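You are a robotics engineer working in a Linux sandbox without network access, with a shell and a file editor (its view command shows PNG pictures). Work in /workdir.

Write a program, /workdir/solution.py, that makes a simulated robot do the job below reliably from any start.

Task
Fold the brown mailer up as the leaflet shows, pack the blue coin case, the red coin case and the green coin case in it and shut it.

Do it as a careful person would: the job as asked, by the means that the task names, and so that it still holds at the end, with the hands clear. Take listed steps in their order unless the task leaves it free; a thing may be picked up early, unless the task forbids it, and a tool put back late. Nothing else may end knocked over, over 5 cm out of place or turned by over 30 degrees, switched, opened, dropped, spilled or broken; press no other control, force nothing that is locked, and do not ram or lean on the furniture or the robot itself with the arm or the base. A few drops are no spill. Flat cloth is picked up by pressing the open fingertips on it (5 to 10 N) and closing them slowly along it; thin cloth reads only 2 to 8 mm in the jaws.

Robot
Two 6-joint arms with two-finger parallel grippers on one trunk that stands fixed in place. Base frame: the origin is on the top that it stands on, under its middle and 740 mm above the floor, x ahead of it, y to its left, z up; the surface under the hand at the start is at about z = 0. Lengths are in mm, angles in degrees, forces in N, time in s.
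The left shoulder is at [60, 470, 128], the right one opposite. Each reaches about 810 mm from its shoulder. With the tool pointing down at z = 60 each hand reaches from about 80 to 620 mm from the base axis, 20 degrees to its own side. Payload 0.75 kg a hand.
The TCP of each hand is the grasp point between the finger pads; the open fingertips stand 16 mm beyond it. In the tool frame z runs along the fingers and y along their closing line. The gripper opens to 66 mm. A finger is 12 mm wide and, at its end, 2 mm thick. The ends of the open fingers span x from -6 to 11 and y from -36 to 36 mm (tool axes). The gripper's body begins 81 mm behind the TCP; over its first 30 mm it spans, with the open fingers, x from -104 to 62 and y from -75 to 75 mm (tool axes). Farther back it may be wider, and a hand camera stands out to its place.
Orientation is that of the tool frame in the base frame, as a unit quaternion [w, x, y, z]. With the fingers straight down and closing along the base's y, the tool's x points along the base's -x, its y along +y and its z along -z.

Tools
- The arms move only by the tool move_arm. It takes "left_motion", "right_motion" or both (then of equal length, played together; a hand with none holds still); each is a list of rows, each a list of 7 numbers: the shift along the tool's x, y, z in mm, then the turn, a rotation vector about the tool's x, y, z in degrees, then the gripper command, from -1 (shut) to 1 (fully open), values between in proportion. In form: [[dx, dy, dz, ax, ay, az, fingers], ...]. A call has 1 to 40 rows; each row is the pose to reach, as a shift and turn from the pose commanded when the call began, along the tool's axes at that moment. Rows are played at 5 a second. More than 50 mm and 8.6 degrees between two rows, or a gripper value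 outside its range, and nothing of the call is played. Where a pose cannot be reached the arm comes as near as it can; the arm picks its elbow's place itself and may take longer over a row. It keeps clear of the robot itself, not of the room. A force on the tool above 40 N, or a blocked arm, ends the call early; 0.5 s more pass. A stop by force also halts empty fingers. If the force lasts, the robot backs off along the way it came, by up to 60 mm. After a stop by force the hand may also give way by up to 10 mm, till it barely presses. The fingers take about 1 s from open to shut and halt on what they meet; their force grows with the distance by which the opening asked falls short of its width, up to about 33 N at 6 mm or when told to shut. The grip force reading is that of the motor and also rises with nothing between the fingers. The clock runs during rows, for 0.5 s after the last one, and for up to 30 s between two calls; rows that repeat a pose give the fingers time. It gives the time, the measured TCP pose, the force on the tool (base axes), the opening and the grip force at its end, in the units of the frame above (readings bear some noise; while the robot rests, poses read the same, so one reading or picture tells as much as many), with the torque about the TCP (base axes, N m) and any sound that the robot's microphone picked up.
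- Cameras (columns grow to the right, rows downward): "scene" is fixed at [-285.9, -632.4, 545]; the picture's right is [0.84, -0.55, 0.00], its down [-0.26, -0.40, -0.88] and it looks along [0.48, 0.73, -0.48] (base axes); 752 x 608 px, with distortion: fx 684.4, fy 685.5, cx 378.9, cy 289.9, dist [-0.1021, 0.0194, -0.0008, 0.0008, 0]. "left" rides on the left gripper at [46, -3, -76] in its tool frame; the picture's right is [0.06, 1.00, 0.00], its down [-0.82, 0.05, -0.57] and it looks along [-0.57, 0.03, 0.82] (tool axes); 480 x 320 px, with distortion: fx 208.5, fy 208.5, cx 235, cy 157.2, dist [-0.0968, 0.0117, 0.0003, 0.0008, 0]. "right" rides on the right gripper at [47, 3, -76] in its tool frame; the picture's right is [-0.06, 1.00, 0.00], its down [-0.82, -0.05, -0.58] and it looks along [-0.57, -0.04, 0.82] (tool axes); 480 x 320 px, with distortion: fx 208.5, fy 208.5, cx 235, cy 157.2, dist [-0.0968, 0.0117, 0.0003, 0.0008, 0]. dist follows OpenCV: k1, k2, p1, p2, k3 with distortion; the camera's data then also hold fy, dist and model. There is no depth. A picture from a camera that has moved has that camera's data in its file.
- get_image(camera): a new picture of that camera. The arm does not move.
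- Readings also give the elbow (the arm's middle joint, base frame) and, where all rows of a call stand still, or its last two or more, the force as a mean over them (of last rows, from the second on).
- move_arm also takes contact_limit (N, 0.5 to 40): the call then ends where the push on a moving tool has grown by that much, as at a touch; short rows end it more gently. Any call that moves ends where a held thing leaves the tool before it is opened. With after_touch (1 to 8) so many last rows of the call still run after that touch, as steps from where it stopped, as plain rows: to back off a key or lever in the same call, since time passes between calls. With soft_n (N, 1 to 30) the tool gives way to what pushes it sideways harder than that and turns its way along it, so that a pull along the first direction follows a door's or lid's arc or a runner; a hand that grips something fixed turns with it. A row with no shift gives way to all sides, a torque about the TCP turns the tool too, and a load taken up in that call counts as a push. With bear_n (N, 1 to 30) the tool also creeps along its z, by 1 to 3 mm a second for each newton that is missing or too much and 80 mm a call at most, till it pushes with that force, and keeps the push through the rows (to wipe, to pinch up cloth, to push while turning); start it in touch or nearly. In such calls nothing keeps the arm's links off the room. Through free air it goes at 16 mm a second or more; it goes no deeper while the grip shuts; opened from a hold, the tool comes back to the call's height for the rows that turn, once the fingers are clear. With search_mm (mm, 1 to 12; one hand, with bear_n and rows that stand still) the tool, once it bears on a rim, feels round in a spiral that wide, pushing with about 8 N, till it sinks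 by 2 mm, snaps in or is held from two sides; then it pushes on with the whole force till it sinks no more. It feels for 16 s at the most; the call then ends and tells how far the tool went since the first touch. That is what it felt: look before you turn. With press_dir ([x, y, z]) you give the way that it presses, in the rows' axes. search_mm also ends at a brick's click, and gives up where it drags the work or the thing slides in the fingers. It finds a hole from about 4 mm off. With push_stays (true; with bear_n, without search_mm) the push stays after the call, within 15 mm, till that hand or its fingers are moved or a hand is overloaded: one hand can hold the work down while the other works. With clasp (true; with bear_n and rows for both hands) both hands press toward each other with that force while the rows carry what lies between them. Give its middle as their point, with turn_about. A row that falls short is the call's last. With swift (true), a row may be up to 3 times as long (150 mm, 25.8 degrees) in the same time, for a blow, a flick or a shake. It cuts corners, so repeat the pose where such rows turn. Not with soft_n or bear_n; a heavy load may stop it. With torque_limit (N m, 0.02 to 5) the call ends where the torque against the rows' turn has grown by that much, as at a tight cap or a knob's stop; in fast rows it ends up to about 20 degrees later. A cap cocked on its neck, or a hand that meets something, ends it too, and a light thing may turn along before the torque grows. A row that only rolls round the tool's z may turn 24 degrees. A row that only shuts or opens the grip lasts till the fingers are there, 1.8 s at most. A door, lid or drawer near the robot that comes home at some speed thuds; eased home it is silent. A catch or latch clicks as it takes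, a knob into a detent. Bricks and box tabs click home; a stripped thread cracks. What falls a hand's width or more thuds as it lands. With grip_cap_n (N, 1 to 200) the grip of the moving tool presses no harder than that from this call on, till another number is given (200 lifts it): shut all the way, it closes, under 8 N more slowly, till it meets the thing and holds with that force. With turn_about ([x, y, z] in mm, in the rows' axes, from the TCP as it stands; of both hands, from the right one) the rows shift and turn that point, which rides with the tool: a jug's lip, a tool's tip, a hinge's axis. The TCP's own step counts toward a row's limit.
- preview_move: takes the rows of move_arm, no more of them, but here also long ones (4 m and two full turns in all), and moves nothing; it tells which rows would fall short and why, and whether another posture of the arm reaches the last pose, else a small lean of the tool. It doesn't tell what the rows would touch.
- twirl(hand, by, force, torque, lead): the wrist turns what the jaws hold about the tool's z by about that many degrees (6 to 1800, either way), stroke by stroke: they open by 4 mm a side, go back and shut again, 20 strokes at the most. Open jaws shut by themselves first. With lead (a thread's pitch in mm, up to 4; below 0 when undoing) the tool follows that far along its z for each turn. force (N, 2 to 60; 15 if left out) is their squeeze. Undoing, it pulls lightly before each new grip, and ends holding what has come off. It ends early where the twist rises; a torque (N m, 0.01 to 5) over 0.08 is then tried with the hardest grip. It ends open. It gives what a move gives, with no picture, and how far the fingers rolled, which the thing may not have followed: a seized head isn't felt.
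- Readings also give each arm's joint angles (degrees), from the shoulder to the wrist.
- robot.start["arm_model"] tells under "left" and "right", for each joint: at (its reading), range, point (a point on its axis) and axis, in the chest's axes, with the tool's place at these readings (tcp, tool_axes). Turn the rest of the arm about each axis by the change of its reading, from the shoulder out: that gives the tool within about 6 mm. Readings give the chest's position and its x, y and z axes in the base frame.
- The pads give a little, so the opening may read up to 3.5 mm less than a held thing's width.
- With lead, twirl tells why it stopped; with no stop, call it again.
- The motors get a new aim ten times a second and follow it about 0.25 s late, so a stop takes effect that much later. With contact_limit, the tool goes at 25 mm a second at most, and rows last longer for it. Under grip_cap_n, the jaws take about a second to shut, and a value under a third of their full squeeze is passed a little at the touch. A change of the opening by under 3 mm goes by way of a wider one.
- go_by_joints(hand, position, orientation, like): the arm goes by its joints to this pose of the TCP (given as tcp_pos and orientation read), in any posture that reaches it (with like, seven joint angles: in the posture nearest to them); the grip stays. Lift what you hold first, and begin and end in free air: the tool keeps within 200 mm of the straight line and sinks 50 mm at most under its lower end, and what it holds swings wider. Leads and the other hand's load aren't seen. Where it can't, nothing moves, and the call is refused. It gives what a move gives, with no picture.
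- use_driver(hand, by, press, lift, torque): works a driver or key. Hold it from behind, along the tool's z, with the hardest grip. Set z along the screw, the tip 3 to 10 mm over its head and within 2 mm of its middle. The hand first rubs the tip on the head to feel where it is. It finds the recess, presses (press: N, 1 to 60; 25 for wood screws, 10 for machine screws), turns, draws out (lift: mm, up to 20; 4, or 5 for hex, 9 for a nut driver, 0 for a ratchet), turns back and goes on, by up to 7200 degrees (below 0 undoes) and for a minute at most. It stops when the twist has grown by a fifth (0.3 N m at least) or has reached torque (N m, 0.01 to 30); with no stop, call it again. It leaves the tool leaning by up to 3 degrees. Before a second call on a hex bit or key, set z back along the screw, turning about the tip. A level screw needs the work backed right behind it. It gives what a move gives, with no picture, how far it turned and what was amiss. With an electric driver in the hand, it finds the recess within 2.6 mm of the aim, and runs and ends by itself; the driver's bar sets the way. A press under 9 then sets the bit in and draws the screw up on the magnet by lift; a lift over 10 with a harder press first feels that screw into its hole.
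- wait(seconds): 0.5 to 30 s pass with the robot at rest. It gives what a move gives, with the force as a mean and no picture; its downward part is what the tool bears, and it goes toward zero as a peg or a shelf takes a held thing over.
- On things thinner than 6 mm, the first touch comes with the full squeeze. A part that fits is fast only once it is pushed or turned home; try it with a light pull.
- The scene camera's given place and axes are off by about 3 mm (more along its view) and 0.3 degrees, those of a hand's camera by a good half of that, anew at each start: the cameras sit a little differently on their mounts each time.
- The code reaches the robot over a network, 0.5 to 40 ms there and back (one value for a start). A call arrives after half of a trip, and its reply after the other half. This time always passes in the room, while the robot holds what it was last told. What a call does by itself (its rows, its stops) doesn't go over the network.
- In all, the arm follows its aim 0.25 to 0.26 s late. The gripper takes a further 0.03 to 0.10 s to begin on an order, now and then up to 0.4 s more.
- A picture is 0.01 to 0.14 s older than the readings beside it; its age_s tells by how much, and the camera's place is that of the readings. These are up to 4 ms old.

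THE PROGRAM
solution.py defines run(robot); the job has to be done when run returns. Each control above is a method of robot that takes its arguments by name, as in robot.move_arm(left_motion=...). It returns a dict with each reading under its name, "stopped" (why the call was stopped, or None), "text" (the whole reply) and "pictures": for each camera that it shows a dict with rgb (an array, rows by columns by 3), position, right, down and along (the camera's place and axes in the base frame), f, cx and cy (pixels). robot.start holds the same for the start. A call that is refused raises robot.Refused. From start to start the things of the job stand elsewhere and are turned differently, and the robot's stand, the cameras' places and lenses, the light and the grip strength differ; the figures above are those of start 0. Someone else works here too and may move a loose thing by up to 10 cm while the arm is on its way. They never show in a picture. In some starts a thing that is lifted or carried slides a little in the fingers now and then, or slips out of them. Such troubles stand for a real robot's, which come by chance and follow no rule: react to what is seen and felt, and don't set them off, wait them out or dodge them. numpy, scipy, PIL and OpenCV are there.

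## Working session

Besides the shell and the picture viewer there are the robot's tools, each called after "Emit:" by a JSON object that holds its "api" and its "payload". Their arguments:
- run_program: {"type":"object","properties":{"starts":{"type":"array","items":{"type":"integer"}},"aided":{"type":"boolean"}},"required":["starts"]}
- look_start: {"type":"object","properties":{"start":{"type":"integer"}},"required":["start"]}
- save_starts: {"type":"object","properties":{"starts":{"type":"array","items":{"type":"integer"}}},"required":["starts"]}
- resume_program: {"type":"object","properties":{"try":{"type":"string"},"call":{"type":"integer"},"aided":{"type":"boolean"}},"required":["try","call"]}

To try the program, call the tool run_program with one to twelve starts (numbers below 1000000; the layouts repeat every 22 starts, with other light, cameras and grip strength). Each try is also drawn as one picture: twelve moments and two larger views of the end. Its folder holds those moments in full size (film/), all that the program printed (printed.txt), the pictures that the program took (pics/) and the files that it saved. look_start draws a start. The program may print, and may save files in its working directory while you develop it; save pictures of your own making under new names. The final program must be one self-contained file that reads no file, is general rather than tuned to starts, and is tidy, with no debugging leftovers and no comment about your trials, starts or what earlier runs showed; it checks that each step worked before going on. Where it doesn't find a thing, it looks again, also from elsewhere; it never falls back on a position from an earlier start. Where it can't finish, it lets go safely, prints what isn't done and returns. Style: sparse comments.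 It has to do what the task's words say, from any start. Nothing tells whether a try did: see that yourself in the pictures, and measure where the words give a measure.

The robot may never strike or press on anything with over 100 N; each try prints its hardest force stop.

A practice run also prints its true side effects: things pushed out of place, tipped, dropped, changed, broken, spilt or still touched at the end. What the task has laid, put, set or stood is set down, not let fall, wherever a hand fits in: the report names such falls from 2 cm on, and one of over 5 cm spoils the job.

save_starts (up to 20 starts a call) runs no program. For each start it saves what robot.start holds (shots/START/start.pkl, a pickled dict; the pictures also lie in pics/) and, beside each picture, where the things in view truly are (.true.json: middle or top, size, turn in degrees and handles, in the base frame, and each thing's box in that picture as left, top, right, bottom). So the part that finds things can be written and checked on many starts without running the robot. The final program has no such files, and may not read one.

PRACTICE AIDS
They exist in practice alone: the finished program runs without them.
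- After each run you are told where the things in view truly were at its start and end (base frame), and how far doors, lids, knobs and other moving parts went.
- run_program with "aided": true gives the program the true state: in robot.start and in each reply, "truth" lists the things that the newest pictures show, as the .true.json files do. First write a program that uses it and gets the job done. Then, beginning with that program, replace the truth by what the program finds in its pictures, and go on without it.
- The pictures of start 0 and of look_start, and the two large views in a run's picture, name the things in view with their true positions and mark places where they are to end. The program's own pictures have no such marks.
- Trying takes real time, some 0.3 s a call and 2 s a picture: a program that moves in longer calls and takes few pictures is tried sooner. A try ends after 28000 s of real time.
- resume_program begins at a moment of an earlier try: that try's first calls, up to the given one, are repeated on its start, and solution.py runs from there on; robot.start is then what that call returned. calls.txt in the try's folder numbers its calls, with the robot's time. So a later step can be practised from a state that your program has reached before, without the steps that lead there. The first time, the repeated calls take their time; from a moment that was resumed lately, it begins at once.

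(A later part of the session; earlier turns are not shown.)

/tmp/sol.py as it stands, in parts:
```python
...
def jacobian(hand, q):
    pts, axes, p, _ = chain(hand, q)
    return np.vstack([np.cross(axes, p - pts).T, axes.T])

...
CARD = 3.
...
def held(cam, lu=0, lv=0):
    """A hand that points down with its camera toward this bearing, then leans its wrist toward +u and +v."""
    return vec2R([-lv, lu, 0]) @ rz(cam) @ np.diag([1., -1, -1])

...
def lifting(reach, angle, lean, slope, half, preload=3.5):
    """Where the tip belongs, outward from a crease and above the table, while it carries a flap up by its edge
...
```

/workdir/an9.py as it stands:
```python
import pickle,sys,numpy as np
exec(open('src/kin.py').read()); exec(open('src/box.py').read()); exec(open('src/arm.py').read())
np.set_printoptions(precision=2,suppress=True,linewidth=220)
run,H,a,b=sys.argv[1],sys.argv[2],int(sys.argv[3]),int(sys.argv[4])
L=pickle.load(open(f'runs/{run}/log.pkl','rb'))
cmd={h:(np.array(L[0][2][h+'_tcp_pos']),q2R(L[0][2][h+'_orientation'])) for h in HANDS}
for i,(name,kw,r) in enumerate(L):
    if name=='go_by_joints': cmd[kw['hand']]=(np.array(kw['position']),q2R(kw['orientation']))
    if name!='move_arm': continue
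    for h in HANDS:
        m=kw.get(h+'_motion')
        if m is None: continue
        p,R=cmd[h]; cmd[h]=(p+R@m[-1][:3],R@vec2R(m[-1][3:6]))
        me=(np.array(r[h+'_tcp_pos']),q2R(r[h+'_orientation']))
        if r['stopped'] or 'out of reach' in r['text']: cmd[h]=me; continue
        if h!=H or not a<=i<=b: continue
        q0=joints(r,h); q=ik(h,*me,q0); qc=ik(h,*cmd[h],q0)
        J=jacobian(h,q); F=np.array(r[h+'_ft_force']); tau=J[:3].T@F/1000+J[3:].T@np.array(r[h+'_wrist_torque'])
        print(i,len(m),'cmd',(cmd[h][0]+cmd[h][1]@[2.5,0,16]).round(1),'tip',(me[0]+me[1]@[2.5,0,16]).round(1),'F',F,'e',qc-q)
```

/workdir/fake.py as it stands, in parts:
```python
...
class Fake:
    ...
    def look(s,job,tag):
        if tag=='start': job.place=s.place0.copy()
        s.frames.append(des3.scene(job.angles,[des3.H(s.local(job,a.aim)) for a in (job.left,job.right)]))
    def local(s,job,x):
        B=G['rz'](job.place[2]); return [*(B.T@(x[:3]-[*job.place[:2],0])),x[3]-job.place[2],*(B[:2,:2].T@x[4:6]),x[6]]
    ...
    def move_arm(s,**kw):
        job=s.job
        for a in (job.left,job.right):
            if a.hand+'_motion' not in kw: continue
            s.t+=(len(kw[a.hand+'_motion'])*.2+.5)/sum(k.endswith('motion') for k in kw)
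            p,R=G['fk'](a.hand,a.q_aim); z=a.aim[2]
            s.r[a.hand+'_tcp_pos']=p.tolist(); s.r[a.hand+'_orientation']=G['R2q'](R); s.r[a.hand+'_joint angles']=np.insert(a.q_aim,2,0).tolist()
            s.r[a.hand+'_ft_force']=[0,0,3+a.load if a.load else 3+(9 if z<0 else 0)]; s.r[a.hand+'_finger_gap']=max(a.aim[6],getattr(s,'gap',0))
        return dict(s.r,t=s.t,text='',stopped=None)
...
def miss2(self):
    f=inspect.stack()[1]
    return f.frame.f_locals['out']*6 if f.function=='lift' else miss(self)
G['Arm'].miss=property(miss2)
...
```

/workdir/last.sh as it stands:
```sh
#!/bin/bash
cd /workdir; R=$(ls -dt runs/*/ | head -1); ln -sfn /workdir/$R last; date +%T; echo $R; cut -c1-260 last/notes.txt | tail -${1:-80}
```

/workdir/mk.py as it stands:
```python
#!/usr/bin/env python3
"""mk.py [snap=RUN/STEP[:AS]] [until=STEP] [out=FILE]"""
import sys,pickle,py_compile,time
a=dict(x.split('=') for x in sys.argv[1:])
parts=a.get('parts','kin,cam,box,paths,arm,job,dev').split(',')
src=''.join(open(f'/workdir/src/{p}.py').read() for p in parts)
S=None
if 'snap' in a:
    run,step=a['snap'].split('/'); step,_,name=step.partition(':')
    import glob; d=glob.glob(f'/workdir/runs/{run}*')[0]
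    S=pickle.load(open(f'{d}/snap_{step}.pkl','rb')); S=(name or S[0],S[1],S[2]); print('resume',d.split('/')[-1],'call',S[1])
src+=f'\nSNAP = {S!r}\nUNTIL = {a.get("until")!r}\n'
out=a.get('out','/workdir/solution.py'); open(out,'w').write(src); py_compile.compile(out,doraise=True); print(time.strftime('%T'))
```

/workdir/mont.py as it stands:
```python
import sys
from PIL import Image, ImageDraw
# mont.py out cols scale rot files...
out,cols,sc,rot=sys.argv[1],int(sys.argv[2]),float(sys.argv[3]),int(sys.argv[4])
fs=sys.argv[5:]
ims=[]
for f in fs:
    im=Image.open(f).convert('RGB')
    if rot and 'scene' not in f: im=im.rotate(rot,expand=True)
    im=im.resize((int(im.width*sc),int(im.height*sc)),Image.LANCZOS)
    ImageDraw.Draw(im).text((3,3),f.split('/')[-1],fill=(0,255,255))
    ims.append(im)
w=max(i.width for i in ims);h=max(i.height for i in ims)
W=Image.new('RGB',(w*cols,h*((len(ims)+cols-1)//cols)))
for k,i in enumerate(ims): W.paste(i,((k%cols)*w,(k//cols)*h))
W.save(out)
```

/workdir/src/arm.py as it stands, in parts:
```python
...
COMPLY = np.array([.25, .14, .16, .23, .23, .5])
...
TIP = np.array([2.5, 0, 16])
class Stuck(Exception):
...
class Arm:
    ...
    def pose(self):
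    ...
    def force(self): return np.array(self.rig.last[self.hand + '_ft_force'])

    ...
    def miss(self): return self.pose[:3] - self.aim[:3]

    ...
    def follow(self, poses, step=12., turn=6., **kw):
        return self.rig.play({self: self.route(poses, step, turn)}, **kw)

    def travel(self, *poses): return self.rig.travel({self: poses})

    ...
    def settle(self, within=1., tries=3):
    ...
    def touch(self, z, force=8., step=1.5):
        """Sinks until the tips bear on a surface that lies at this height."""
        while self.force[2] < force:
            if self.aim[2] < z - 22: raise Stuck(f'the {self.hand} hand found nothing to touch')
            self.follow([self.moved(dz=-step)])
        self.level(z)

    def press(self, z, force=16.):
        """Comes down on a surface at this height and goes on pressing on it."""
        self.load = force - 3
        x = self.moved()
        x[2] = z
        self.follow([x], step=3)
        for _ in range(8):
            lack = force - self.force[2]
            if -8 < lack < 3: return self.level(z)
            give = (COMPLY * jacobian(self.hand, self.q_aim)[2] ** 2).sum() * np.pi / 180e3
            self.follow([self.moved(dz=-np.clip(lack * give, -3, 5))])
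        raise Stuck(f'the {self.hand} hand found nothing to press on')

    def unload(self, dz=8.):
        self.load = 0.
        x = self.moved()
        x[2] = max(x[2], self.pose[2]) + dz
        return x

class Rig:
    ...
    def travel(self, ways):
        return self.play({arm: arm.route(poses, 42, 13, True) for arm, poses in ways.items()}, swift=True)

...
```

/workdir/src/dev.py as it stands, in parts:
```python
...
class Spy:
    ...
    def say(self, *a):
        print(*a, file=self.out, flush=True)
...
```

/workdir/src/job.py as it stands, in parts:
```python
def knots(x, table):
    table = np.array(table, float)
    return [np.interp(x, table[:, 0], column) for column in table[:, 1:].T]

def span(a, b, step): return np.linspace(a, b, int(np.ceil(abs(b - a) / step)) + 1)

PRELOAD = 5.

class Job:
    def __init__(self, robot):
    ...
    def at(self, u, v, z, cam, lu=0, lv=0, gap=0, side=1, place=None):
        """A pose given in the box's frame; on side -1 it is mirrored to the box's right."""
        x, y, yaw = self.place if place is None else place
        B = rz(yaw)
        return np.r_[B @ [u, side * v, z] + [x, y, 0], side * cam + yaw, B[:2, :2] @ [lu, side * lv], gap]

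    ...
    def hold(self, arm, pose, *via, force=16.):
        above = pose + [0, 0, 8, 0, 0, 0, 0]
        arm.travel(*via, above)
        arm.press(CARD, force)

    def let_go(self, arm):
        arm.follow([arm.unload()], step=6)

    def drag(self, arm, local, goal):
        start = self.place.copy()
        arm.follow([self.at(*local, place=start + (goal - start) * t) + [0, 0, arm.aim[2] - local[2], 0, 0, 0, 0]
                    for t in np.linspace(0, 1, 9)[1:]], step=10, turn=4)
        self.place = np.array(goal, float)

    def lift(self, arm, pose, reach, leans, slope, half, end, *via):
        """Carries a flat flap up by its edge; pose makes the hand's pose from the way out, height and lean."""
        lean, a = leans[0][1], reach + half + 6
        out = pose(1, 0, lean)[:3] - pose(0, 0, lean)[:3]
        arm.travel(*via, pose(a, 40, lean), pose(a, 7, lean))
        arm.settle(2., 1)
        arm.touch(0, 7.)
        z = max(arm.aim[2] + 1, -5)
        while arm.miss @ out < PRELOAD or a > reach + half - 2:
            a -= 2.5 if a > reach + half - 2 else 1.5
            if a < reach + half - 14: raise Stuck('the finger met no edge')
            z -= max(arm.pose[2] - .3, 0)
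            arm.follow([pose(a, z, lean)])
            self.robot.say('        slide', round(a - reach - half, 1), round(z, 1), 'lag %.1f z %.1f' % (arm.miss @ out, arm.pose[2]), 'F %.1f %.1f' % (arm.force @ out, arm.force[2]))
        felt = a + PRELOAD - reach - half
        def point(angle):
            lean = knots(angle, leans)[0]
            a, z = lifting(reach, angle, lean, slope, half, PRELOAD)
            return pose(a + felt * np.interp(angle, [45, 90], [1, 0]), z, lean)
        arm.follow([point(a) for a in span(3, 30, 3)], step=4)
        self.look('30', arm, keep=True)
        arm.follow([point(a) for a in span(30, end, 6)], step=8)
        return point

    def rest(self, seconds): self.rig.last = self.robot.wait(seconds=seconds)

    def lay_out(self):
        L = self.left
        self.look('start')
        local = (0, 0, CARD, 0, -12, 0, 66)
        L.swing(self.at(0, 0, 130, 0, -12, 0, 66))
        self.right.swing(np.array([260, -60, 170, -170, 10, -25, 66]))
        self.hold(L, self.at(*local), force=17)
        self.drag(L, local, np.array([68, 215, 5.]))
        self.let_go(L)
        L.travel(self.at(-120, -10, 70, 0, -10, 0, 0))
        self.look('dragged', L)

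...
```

Emit:
{"api": "run_program", "payload": {"starts": [7], "aided": true}}

```text
start 7: the program ran to its end; ended at 39 s after 38 calls; force stops 0; side effects: sale mailer is still touched; picture: runs/016_start7/film.png
truly, at the start (base frame, mm): brown mailer middle [127.0, 150.0, 2.0], turned -85.0 degrees; blue coin case middle [214.0, -195.0, 12.0], turned 118.0 degrees; brown mailer inside top [131.0, 151.0, 3.0], turned -85.0 degrees; red coin case middle [137.0, -232.0, 12.0], turned 110.0 degrees; green coin case middle [60.0, -268.0, 12.0], turned 121.0 degrees; brown mailer right lid wing middle [305.0, 63.0, 2.0], turned to -0.0 degrees (shut 90.0, open 0.0); brown mailer right back ear middle [221.0, 44.0, 2.0], turned to -0.0 degrees (shut 90.0, open 0.0); brown tray middle [460.0, -230.0, 15.0], turned -90.0 degrees; brown mailer right wall top middle [142.0, -4.0, 2.0], turned to -0.0 degrees (shut 90.0, open 0.0); brown mailer right outer wall middle [139.0, 28.0, 2.0], turned to 0.0 degrees (shut 90.0, open 0.0); brown mailer right inner wall middle [145.0, -35.0, 2.0], turned to -0.0 degrees (shut 90.0, open 0.0); brown mailer lid middle [294.0, 166.0, 2.0], turned to 0.4 degrees (shut 90.0, open 0.0); brown mailer back wall middle [212.0, 158.0, 2.0], turned to 0.2 degrees (shut 90.0, open 0.0); red cloth middle [432.0, 130.0, 10.0], its own corners [[385.0, 322.0, 1.0], [374.0, -63.0, 1.0], [503.0, -63.0, 1.0], [478.0, 325.0, 2.0]], 41% lying open; brown mailer tuck flap middle [373.0, 173.0, 3.0], turned to 0.1 degrees (shut 90.0, open 0.0); grey goods tray middle [137.0, -232.0, 6.0], turned 115.0 degrees
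truly, at the end (base frame, mm): brown mailer middle [90.0, 190.0, 2.0], turned -89.0 degrees; brown mailer inside top [94.0, 190.0, 3.0], turned -89.0 degrees; red coin case middle [137.0, -232.0, 12.0], turned 110.0 degrees; green coin case middle [60.0, -268.0, 12.0], turned 121.0 degrees; brown mailer back wall middle [175.0, 192.0, 2.0], turned to 0.2 degrees (shut 90.0, open 0.0); brown mailer right back ear middle [176.0, 78.0, 2.0], turned to 0.0 degrees (shut 90.0, open 0.0); brown mailer front wall middle [6.0, 188.0, 2.0], turned to -0.0 degrees (shut 90.0, open 0.0); brown mailer right outer wall middle [93.0, 68.0, 2.0], turned to 0.1 degrees (shut 90.0, open 0.0); brown mailer right wall top middle [93.0, 35.0, 2.0], turned to -0.0 degrees (shut 90.0, open 0.0); brown mailer right front ear middle [9.0, 74.0, 2.0], turned to 0.0 degrees (shut 90.0, open 0.0); brown mailer lid middle [257.0, 194.0, 2.0], turned to 0.4 degrees (shut 90.0, open 0.0); brown mailer right lid wing middle [260.0, 91.0, 2.0], turned to -0.0 degrees (shut 90.0, open 0.0); brown mailer right inner wall middle [94.0, 4.0, 2.0], turned to -0.0 degrees (shut 90.0, open 0.0); brown mailer left front ear middle [4.0, 303.0, 2.0], turned to 0.0 degrees (shut 90.0, open 0.0); brown mailer left back ear middle [171.0, 306.0, 2.0], turned to 0.0 degrees (shut 90.0, open 0.0); brown mailer left outer wall middle [87.0, 313.0, 2.0], turned to 0.2 degrees (shut 90.0, open 0.0)
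truly, parts that move: brown mailer right lid wing turns from 90 (shut) to 0 (open) degrees: -0 at the start, -0 to -0 on the way, -0 at the end; brown mailer right back ear turns from 90 (shut) to 0 (open) degrees: -0 at the start, -0 to -0 on the way, 0 at the end; brown mailer right wall top turns from 90 (shut) to 0 (open) degrees: -0 at the start, -0 to -0 on the way, -0 at the end; brown mailer right outer wall turns from 90 (shut) to 0 (open) degrees: 0 at the start, 0 to 0.2 on the way, 0.1 at the end; brown mailer right inner wall turns from 90 (shut) to 0 (open) degrees: -0 at the start, -0 to -0 on the way, -0 at the end; brown mailer lid turns from 90 (shut) to 0 (open) degrees: 0.4 at the start, 0.4 to 0.4 on the way, 0.4 at the end; brown mailer back wall turns from 90 (shut) to 0 (open) degrees: 0.2 at the start, 0.2 to 0.3 on the way, 0.2 at the end; brown mailer tuck flap turns from 90 (shut) to 0 (open) degrees: 0.1 at the start, 0.1 to 0.1 on the way, 0.1 at the end
ERROR
```

```bash
cd /workdir && ./last.sh
```

```text
20:56:54
runs/016_start7/
== lay_out 0 0.0
[1] start t=0.0 [127.0, 150.0, 2.0] -85.0 0 
[12] dragged t=13.1 [88.0, 189.0, 2.0] -88.0 0 
       l tip [-119.1   -9.8   69.2] miss [ 0.9  0.2 -0.8] F [ 4.3  5.6 -0.8] gap 0.0 shift [ 0.   0.  -3.1]
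== front_wall 12 13.1
        slide 3.5 -0.2 lag 1.6 z 0.1 F 7.7 -2.1
        slide 1.0 -0.2 lag 4.0 z -0.0 F 8.6 -1.5
        slide -1.5 -0.2 lag 6.3 z 0.1 F 11.8 -1.5
        slide -4.0 -0.2 lag 7.7 z 0.3 F 13.3 -1.3
[27] 30 t=26.7 [90.0, 190.0, 2.0] -89.0 0 
       l tip [-107.4  -22.1   27.4] miss [-1.1 -0.1  0.9] F [ 3.7  6.1 -0.8] gap 0.0 shift [ 0.   0.  -3.8]
       r tip [ 39.8 -29.7   2.9] miss [-0.2  0.3  3. ] F [ 2.2  1.4 15.3] gap 0.0 shift [ 2.   0.  -7.1]
[31] front held t=36.4 [90.0, 190.0, 2.0] -89.0 0 
       l tip [-19.3 -19.   25.1] miss [ 1.5  3.  -2.8] F [-0.4  0.8  2.3] gap 0.0 shift [ 0.   0.  -3.8]
       r tip [ 39.7 -29.7   3. ] miss [-0.3  0.3  3. ] F [ 1.5  1.3 14.7] gap 0.0 shift [ 2.   0.  -7.1]
[35] front free t=39.3 [90.0, 190.0, 2.0] -89.0 0 
       l tip [-83.4 -22.3  70.2] miss [ 2.1 -0.3  0.2] F [-0.7  0.5 -5.2] gap 0.0 shift [ 0.   0.  -3.8]
       r tip [ 38.2 -29.9   3. ] miss [-0.3  0.3  3. ] F [ 2.2  0.1 16.1] gap 0.0 shift [ 2.   0.  -7.1]
Traceback (most recent call last):
  File "solution.py", line 563, in run
    getattr(job, s)()
    ~~~~~~~~~~~~~~~^^
  File "solution.py", line 452, in front_wall
    self.need('front wall', 60)
    ~~~~~~~~~^^^^^^^^^^^^^^^^^^
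  File "solution.py", line 543, in dev_need
    if hasattr(self, 'seen') and name in self.seen and self.seen[name]['now'] < least: raise Stuck(name + ' did not fold')
                                                                                       ^^^^^^^^^^^^^^^^^^^^^^^^^^^^^^^^^^^
<run_path>.Stuck: front wall did not fold

[38] error t=39.3 [90.0, 190.0, 2.0] -89.0 0 
       l tip [-83.4 -22.3  70.2] miss [ 2.1 -0.3  0.2] F [-0.7  0.5 -5.2] gap 0.0 shift [ 0.   0.  -3.8]
       r tip [ 38.2 -29.9   3. ] miss [-0.3  0.3  3. ] F [ 2.2  0.1 16.1] gap 0.0 shift [ 2.   0.  -7.1]
```

```bash
cd /workdir && ls last/pics | grep png | tr '\n' ' '; python3 an9.py 016_start7 left 1 40 | cut -c1-200; python3 mont.py v/a.png 2 1.6 180 $(ls last/pics/*_left.png | sed -n '2,5p')
```

```text
000_left.png 000_right.png 000_scene.png 001_scene.png 013_left.png 014_scene.png 030_left.png 031_scene.png 035_left.png 036_scene.png 039_left.png 040_scene.png 041_left.png 042_right.png 043_scene.png 4 5 cmd [126.6 151.   12.3] tip [125.7 150.8  15.6] F [ 0.5 -1.8  3.5] e [-0.23  0.5   0.11  0.02 -0.47 -0.3 ]
5 3 cmd [126.  156.   -1.2] tip [125.3 152.9   6.1] F [-3.4  4.2 25.7] e [-0.22  0.95  0.49 -0.08 -0.74 -0.06]
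6 1 cmd [126.3 149.1  14.6] tip [125.6 153.3   6.4] F [-1.3 -1.2  0.6] e [-0.09 -1.25 -0.29  0.01  0.08 -0.15]
7 1 cmd [126.  156.   -3.2] tip [125.5 152.5   6.1] F [-2.9  8.1 19.7] e [-0.02  1.25  0.62 -0.44 -0.95  0.57]
8 9 cmd [ 67.2 217.7   5. ] tip [ 73.  213.2   5.9] F [ 4.9 -8.3 10.9] e [ 0.85 -0.31  0.48  1.05  0.2   0.74]
9 2 cmd [ 66.1 207.5  23.8] tip [ 69.1 215.6  13.2] F [ 0.9  0.3 -5.6] e [ 0.42 -1.41 -1.13  0.13  0.69  0.07]
10 7 cmd [-53.7 191.2  76.7] tip [-49.8 194.9  72.3] F [ 3.8  6.  -0.8] e [ 0.28 -0.06 -0.96  0.09  0.28  0.43]
15 4 cmd [-32.5 163.    9.5] tip [-34.2 162.8  10.7] F [-1.4 -1.3  3.4] e [-0.09  0.09  0.22 -0.36 -0.2   0.28]
16 1 cmd [-32.5 163.    8. ] tip [-34.4 162.6   9. ] F [-1.2 -1.1  3.2] e [-0.1   0.02  0.27 -0.36 -0.19  0.26]
17 1 cmd [-32.5 163.    6.5] tip [-34.5 162.5   7.4] F [-2.1 -1.1  3.5] e [-0.11 -0.01  0.29 -0.36 -0.18  0.25]
18 1 cmd [-32.5 163.1   5. ] tip [-34.  162.8   6. ] F [-1.7 -1.1  3. ] e [-0.11  0.03  0.24 -0.26 -0.25 -0.03]
19 1 cmd [-32.5 163.1   3.5] tip [-34.1 162.5   4.4] F [-1.2 -1.   3.9] e [-0.05  0.01  0.27 -0.35 -0.17  0.2 ]
20 1 cmd [-32.5 163.1   2. ] tip [-34.2 162.8   3.8] F [-4.1 -1.6 16.1] e [-0.08  0.16  0.27 -0.38 -0.32  0.21]
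21 1 cmd [-31.6 159.7  13.4] tip [-33.8 163.3   3.9] F [-7.4 -7.6 -2.1] e [-0.46 -1.66 -0.01 -0.26  0.28 -0.25]
22 1 cmd [-29.1 159.7  13.4] tip [-33.7 163.3   3.8] F [-8.4 -6.5 -1.5] e [-0.83 -1.83  0.2  -0.31  0.13 -0.35]
23 1 cmd [-26.6 159.8  13.4] tip [-33.5 163.2   3.8] F [-11.5  -7.7  -1.5] e [-1.02 -1.79  0.23 -0.61  0.34 -0.13]
24 1 cmd [-24.1 159.9  13.3] tip [-32.4 163.2   4.1] F [-13.1  -6.1  -1.3] e [-1.2  -1.75  0.27 -0.69  0.39 -0.26]
25 8 cmd [-19.4 158.9  34. ] tip [-18.5 163.1  31.2] F [ 3.5  6.2 -0.8] e [ 0.03 -0.11 -0.51 -0.44 -0.07  0.08]
28 13 cmd [ 70.  166.9  31. ] tip [ 68.4 168.3  30.2] F [-2.  -1.6  3. ] e [-0.22  0.09 -0.12 -0.44  0.1   0.04]
32 6 cmd [ 18.4 162.9  53.1] tip [ 21.6 167.7  49.5] F [ 3.6  4.9 -0.4] e [ 0.15  0.11 -1.08  0.06  0.4  -0.31]
33 3 cmd [  3.9 161.1  87. ] tip [  7.  166.2  74. ] F [-0.7  0.5 -5.2] e [ 0.03 -1.61 -1.08  0.26  0.51  0.13]
```

View /workdir/v/a.png

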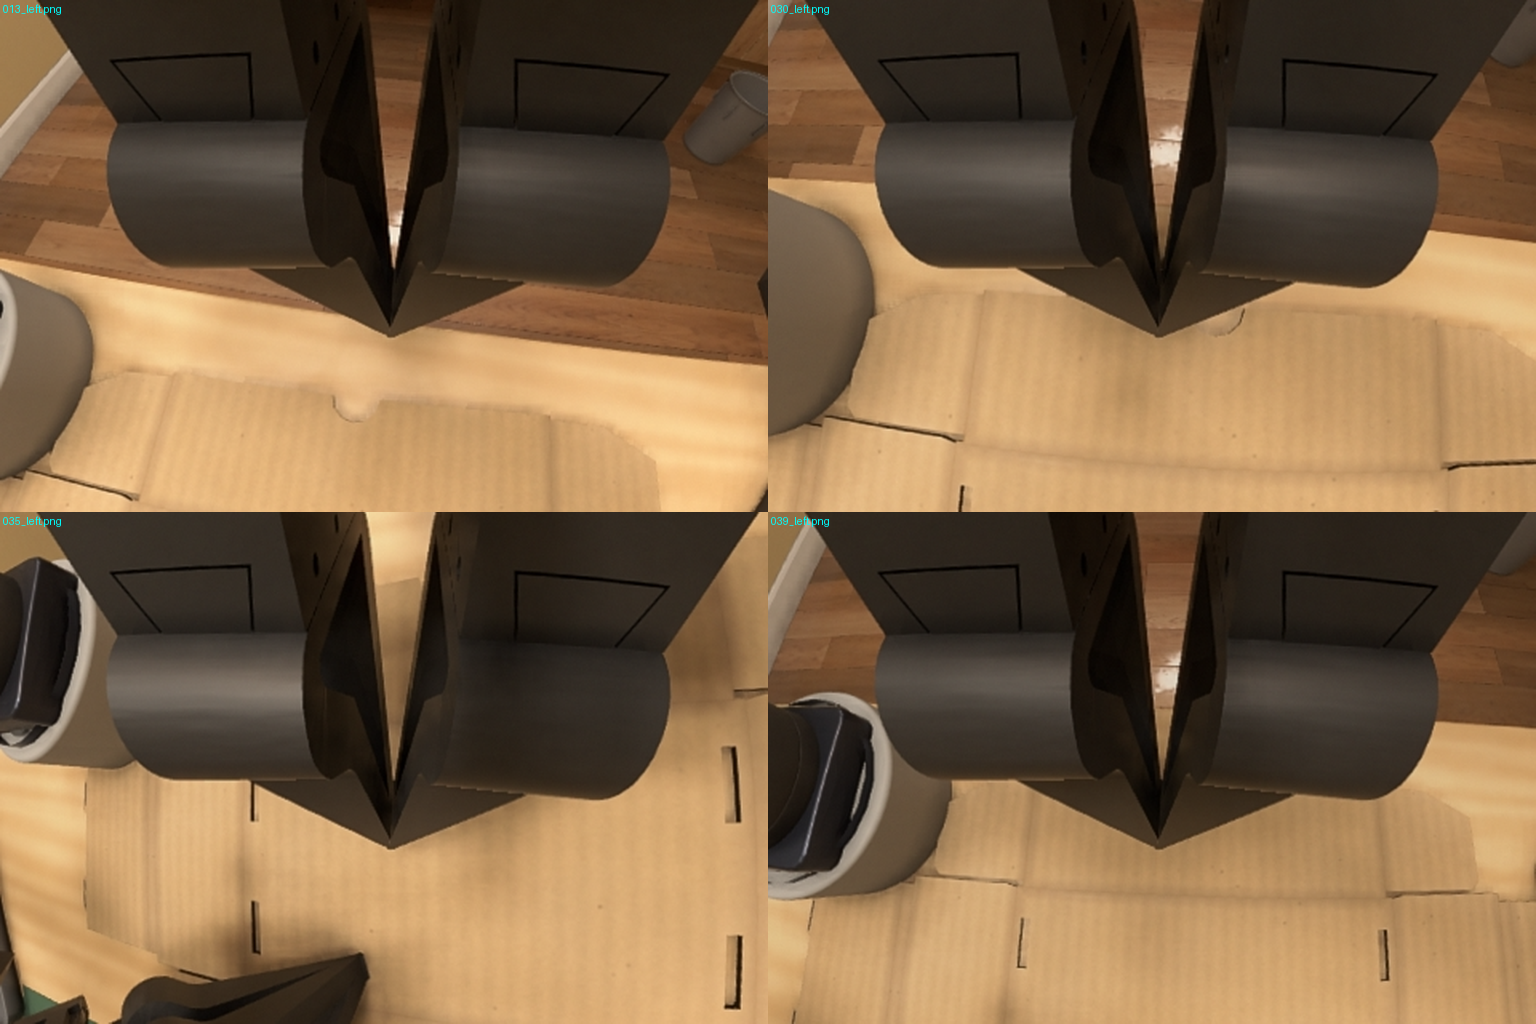

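```bash
cd /workdir && python3 - <<'EOF'
import cv2,numpy as np
a=cv2.imread('runs/015_start7/pics/070_scene.png'); b=cv2.imread('runs/015_start7/pics/089_scene.png'); c=cv2.imread('runs/015_start7/pics/091_left.png'); d=cv2.imread('runs/015_start7/pics/100_left.png')
import glob
fs=sorted(glob.glob('runs/015_start7/film/*'))
print(fs[:3],len(fs), cv2.imread(fs[0]).shape)
f=[cv2.imread(fs[i]) for i in (0,6,8)]
h,w=f[0].shape[:2]
f=[cv2.resize(x[int(h*.15):int(h*.65),int(w*.15):int(w*.6)],(520,470),interpolation=cv2.INTER_CUBIC) for x in f]
cv2.imwrite('v/a.png',np.vstack([np.hstack(f),cv2.resize(np.hstack([a,b]),(1560,630))]))
EOF
```

```text
['runs/015_start7/film/00_0s.png', 'runs/015_start7/film/01_5s.png', 'runs/015_start7/film/02_18s.png'] 12 (400, 640, 3)
```

View /workdir/v/a.png

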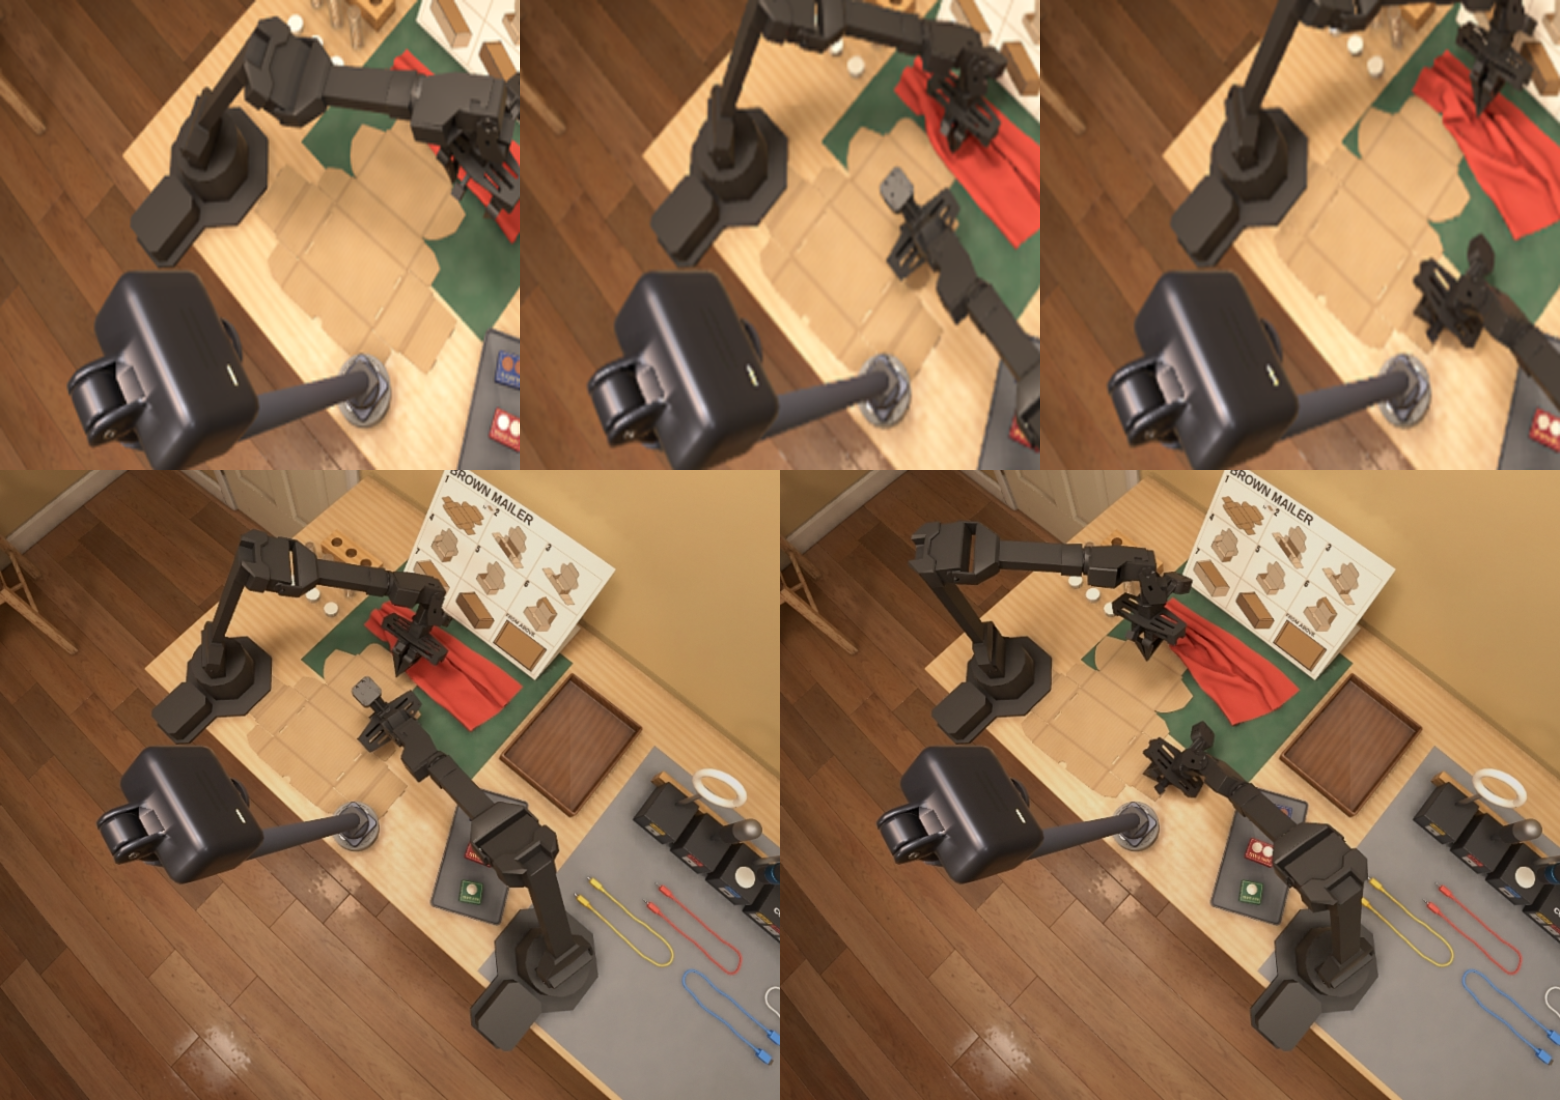

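```bash
cd /workdir && python3 - <<'EOF'
s=open('src/arm.py').read()
a=s.index("    def press("); b=s.index("    def unload(")
s=s[:a]+'''    def press(self, z, force):
        """Comes down on a surface at this height and goes on pressing on it."""
        self.touch(z, 7.)
        self.load = force
        self.follow([np.r_[self.aim[:2], z, self.aim[3:]]])

    def give(self, way):
        """Millimetres that the tips yield to each newton along this way."""
        J = jacobian(self.hand, self.q_aim)
        lever = way @ (J[:3] + np.cross(J[3:].T, held(*self.aim[3:6]) @ TIP).T)
        return (COMPLY * lever ** 2).sum() * np.pi / 180e3

'''+s[b:]
open('src/arm.py','w').write(s)
s=open('src/job.py').read()
a=s.index("        arm.settle(2., 1)"); b=s.index("        arm.follow([point(a) for a in span(3, 30, 3)]")
s=s[:a]+'''        arm.touch(0, 7.)
        z, push, slack = 1., max(10 * arm.give(out), 3.5), None
        while True:
            arm.follow([pose(a, z, lean)])
            lag, height = arm.miss @ out, arm.pose[2]
            self.robot.say('        slide', round(a - reach - half, 1), round(z, 1), 'lag %.1f/%.1f z %.1f' % (lag, push, height), 'F %.1f %.1f' % (arm.force @ out, arm.force[2]))
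            if not .35 < height < 1.7:
                z += np.clip(1 - height, -1.5, 1)
                if abs(z) > 6: raise Stuck('the finger does not keep its height')
                continue
            if slack is None: slack = np.clip(lag, -2, 2)
            if lag - slack > push - .7: break
            a -= np.clip(push - lag + slack, 1.5, 3)
            if a < reach + half - 22: raise Stuck('the finger met no edge')
        felt = a + push - reach - half
        def point(angle):
            lean = knots(angle, leans)[0]
            a, z = lifting(reach, angle, lean, slope, half, push)
            return pose(a + felt * np.interp(angle, [45, 90], [1, 0]), z + 2 * max(0, 1 - angle / 40), lean)
'''+s[b:]
s=s.replace("PRELOAD = 5.\n\n","")
s=s.replace("""        above = pose + [0, 0, 8, 0, 0, 0, 0]""","""        above = pose + [0, 0, 4, 0, 0, 0, 0]""").replace("force=16.","force=22.").replace("pose(a, 7, lean)","pose(a, 4, lean)")
a=s.index("        self.hold(L, self.at(*local), force=17)"); b=s.index("        L.travel(self.at(-120, -10, 70")
s=s[:a]+'''        for local, d in (((0, 0, CARD, 0, -12, 0, 66), (0, 25, 0)), ((0, 0, CARD, 0, 15, 0, 66), (0, 25, 0)), ((0, 0, CARD, 0, 0, 20, 0), (-25, 5, 0)), ((0, 0, CARD, 0, -12, 0, 0), (-25, 5, 0))):
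            self.hold(L, self.at(*local), self.at(0, 0, 25, *local[3:]), force=14)
            self.look('pressed', L, keep=True)
            self.drag(L, local, self.place + d)
            self.look('dragged to %s' % self.place, L)
            self.let_go(L)
'''+s[b:]
open('src/job.py','w').write(s)
s=open('fake.py').read()
s=s.replace("return f.frame.f_locals['out']*6 if f.function=='lift' else miss(self)","return f.frame.f_locals['out']*(0 if f.frame.f_locals['slack'] is None else 16) if f.function=='lift' else miss(self)")
s=s.replace("3+(9 if z<0 else 0)","3+(9 if z<(3 if a.aim[2]>-1 and not any(f.function=='lift' for f in inspect.stack()) else 0) else 0)")
open('fake.py','w').write(s)
EOF
python3 fake.py && ./mk.py
```

```text
  t=112 let_go<back_wall  n=2 R:wingR/rail=10@1
  t=113 back_wall swift n=4 R:wingR/rail=12@0
== lay_out 0 0.0
== front_wall 31 31.29999999999999
== tuck_up 48 56.50000000000002
== back_wall 67 83.70000000000005
== end 82 114.50000000000006

20:58:29
```

Emit:
{"api": "run_program", "payload": {"starts": [7], "aided": true}}

```text
start 7: the program ran to its end; ended at 63 s after 82 calls; force stops 0; side effects: sale mailer is still touched; picture: runs/017_start7/film.png
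truly, at the start (base frame, mm): brown mailer middle [127.0, 150.0, 2.0], turned -85.0 degrees; blue coin case middle [214.0, -195.0, 12.0], turned 118.0 degrees; brown mailer inside top [131.0, 151.0, 3.0], turned -85.0 degrees; red coin case middle [137.0, -232.0, 12.0], turned 110.0 degrees; green coin case middle [60.0, -268.0, 12.0], turned 121.0 degrees; brown mailer right lid wing middle [305.0, 63.0, 2.0], turned to -0.0 degrees (shut 90.0, open 0.0); brown mailer right back ear middle [221.0, 44.0, 2.0], turned to -0.0 degrees (shut 90.0, open 0.0); brown tray middle [460.0, -230.0, 15.0], turned -90.0 degrees; brown mailer right wall top middle [142.0, -4.0, 2.0], turned to -0.0 degrees (shut 90.0, open 0.0); brown mailer right outer wall middle [139.0, 28.0, 2.0], turned to 0.0 degrees (shut 90.0, open 0.0); brown mailer right inner wall middle [145.0, -35.0, 2.0], turned to -0.0 degrees (shut 90.0, open 0.0); brown mailer lid middle [294.0, 166.0, 2.0], turned to 0.4 degrees (shut 90.0, open 0.0); brown mailer back wall middle [212.0, 158.0, 2.0], turned to 0.2 degrees (shut 90.0, open 0.0); red cloth middle [432.0, 130.0, 10.0], its own corners [[385.0, 322.0, 1.0], [374.0, -63.0, 1.0], [503.0, -63.0, 1.0], [478.0, 325.0, 2.0]], 41% lying open; brown mailer tuck flap middle [373.0, 173.0, 3.0], turned to 0.1 degrees (shut 90.0, open 0.0); grey goods tray middle [137.0, -232.0, 6.0], turned 115.0 degrees
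truly, at the end (base frame, mm): brown mailer middle [87.0, 193.0, 2.0], turned -90.0 degrees; brown mailer inside top [91.0, 193.0, 3.0], turned -90.0 degrees; red coin case middle [137.0, -232.0, 12.0], turned 110.0 degrees; green coin case middle [60.0, -268.0, 12.0], turned 121.0 degrees; brown mailer back wall middle [172.0, 193.0, 2.0], turned to 0.1 degrees (shut 90.0, open 0.0); brown mailer right back ear middle [170.0, 78.0, 2.0], turned to 0.0 degrees (shut 90.0, open 0.0); brown mailer front wall middle [3.0, 194.0, 2.0], turned to -0.0 degrees (shut 90.0, open 0.0); brown mailer right outer wall middle [86.0, 71.0, 2.0], turned to 0.1 degrees (shut 90.0, open 0.0); brown mailer right wall top middle [86.0, 38.0, 2.0], turned to 0.0 degrees (shut 90.0, open 0.0); brown mailer lid middle [255.0, 192.0, 2.0], turned to 0.5 degrees (shut 90.0, open 0.0); brown mailer right front ear middle [3.0, 80.0, 2.0], turned to 0.0 degrees (shut 90.0, open 0.0); brown mailer right lid wing middle [255.0, 89.0, 2.0], turned to -0.0 degrees (shut 90.0, open 0.0); brown mailer right inner wall middle [86.0, 7.0, 2.0], turned to 0.0 degrees (shut 90.0, open 0.0); brown mailer left front ear middle [5.0, 308.0, 2.0], turned to 0.0 degrees (shut 90.0, open 0.0); brown mailer left back ear middle [171.0, 307.0, 2.0], turned to 0.0 degrees (shut 90.0, open 0.0); brown mailer left outer wall middle [88.0, 316.0, 2.0], turned to 0.0 degrees (shut 90.0, open 0.0)
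truly, parts that move: brown mailer right lid wing turns from 90 (shut) to 0 (open) degrees: -0 at the start, -0 to -0 on the way, -0 at the end; brown mailer right back ear turns from 90 (shut) to 0 (open) degrees: -0 at the start, -0 to -0 on the way, 0 at the end; brown mailer right wall top turns from 90 (shut) to 0 (open) degrees: -0 at the start, -0 to -0 on the way, 0 at the end; brown mailer right outer wall turns from 90 (shut) to 0 (open) degrees: 0 at the start, 0 to 0.1 on the way, 0.1 at the end; brown mailer right inner wall turns from 90 (shut) to 0 (open) degrees: -0 at the start, -0 to -0 on the way, 0 at the end; brown mailer lid turns from 90 (shut) to 0 (open) degrees: 0.4 at the start, 0.4 to 0.5 on the way, 0.5 at the end; brown mailer back wall turns from 90 (shut) to 0 (open) degrees: 0.2 at the start, 0 to 0.2 on the way, 0.1 at the end; brown mailer tuck flap turns from 90 (shut) to 0 (open) degrees: 0.1 at the start, 0.1 to 0.1 on the way, 0.1 at the end
ERROR
```

```bash
cd /workdir && ./last.sh 120
```

```text
21:02:33
runs/017_start7/
== lay_out 0 0.0
[1] start t=0.0 [127.0, 150.0, 2.0] -85.0 0 
[11] pressed t=9.0 [127.0, 151.0, 2.0] -85.0 0 
       l tip [-1.   0.6  3.4] miss [-1.   0.6  0.4] F [-0.5 -0.4  1.3] gap 66.0 shift [ 0.   0.  -2.9]
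[14] dragged to [127. 175.   5.] t=10.1 [129.0, 169.0, 2.0] -87.0 0 
       l tip [-0.8 -0.4  3.3] miss [-0.8 -0.4  0.3] F [-2.2 -8.7  4.8] gap 66.0 shift [ 0.   0.  -2.9]
[23] pressed t=16.3 [129.0, 170.0, 2.0] -87.0 0 
       l tip [-0.3  0.6  3. ] miss [-0.3  0.6  0. ] F [-0.2 -2.8  6.6] gap 66.0 shift [ 0.   0.  -2.3]
[26] dragged to [129. 194.   3.] t=17.4 [127.0, 187.0, 2.0] -88.0 0 
       l tip [-1.2 -0.9  3.2] miss [-1.2 -0.9  0.2] F [ 2.4 -9.6  6.5] gap 65.6 shift [ 0.   0.  -2.3]
[35] pressed t=24.1 [127.0, 189.0, 2.0] -89.0 0 
       l tip [-1.   2.2  3. ] miss [-1.   2.2 -0. ] F [ 2.2 -5.4  1.1] gap 0.0 shift [ 0.   0.  -1.8]
[38] dragged to [102. 192.   2.] t=25.2 [109.0, 192.0, 2.0] -90.0 0 
       l tip [2.8 1.2 3.3] miss [2.8 1.2 0.3] F [ 5.8 -6.9  6.4] gap 0.0 shift [ 0.   0.  -1.8]
[46] pressed t=30.6 [108.0, 193.0, 2.0] -90.0 0 
       l tip [1.  0.6 2.9] miss [ 1.   0.6 -0.1] F [ 0.6 -5.   3.5] gap 0.0 shift [ 0.   0.  -2.7]
[49] dragged to [ 84. 197.   0.] t=31.7 [90.0, 197.0, 2.0] -90.0 0 
       l tip [3.4 1.8 3.1] miss [3.4 1.8 0.1] F [ 3.8 -5.7  8.2] gap 0.0 shift [ 0.   0.  -2.7]
[53] dragged t=34.5 [89.0, 197.0, 2.0] -90.0 0 
       l tip [-117.6  -10.2   70.7] miss [ 2.4 -0.2  0.7] F [ 3.4  5.6 -1.1] gap 0.0 shift [ 0.   0.  -2.7]
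== front_wall 53 34.5
        slide 6.0 1.0 lag -1.9/6.1 z 0.6 F -0.2 -5.3
        slide 3.0 1.0 lag -1.3/6.1 z 2.3 F 3.3 -1.8
        slide 3.0 -0.3 lag -1.6/6.1 z 2.3 F -0.4 2.6
        slide 3.0 -1.6 lag -1.5/6.1 z 0.6 F 2.5 13.9
        slide 0.0 -1.6 lag 1.4/6.1 z 0.6 F 6.7 7.1
        slide -2.8 -1.6 lag 4.0/6.1 z 0.7 F 8.4 4.0
[71] 30 t=50.2 [88.0, 194.0, 2.0] -90.0 0 
       l tip [-106.7  -22.5   28.5] miss [ 0.8 -0.5  1.3] F [ 3.5  6.3 -0.6] gap 0.0 shift [ 0.   0.  -4.9]
       r tip [ 38.3 -31.8   3.1] miss [-1.7 -1.8  0.1] F [0.9 2.6 3.2] gap 0.0 shift [ 2.   0.  -7.2]
[75] front held t=59.8 [87.0, 193.0, 2.0] -90.0 0 
       l tip [-19.8 -21.3  28.7] miss [0.9 0.7 0.7] F [-0.9  0.   3. ] gap 0.0 shift [ 0.   0.  -4.9]
       r tip [ 37.9 -32.    3. ] miss [-2.1 -2.   0. ] F [0.8 1.6 3.6] gap 0.0 shift [ 2.   0.  -7.2]
[79] front free t=62.7 [87.0, 193.0, 2.0] -90.0 0 
       l tip [-85.6 -21.2  69.4] miss [-0.1  0.8 -0.6] F [-0.1  0.5 -5.4] gap 0.0 shift [ 0.   0.  -4.9]
       r tip [ 40.9 -28.1   3. ] miss [-2.1 -2.1  0. ] F [1.5 1.9 4.4] gap 0.0 shift [ 2.   0.  -7.2]
Traceback (most recent call last):
  File "solution.py", line 568, in run
    getattr(job, s)()
    ~~~~~~~~~~~~~~~^^
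  File "solution.py", line 457, in front_wall
    self.need('front wall', 60)
    ~~~~~~~~~^^^^^^^^^^^^^^^^^^
  File "solution.py", line 548, in dev_need
    if hasattr(self, 'seen') and name in self.seen and self.seen[name]['now'] < least: raise Stuck(name + ' did not fold')
                                                                                       ^^^^^^^^^^^^^^^^^^^^^^^^^^^^^^^^^^^
<run_path>.Stuck: front wall did not fold

[82] error t=62.7 [87.0, 193.0, 2.0] -90.0 0 
       l tip [-85.6 -21.2  69.4] miss [-0.1  0.8 -0.6] F [-0.1  0.5 -5.4] gap 0.0 shift [ 0.   0.  -4.9]
       r tip [ 40.9 -28.1   3. ] miss [-2.1 -2.1  0. ] F [1.5 1.9 4.4] gap 0.0 shift [ 2.   0.  -7.2]
```

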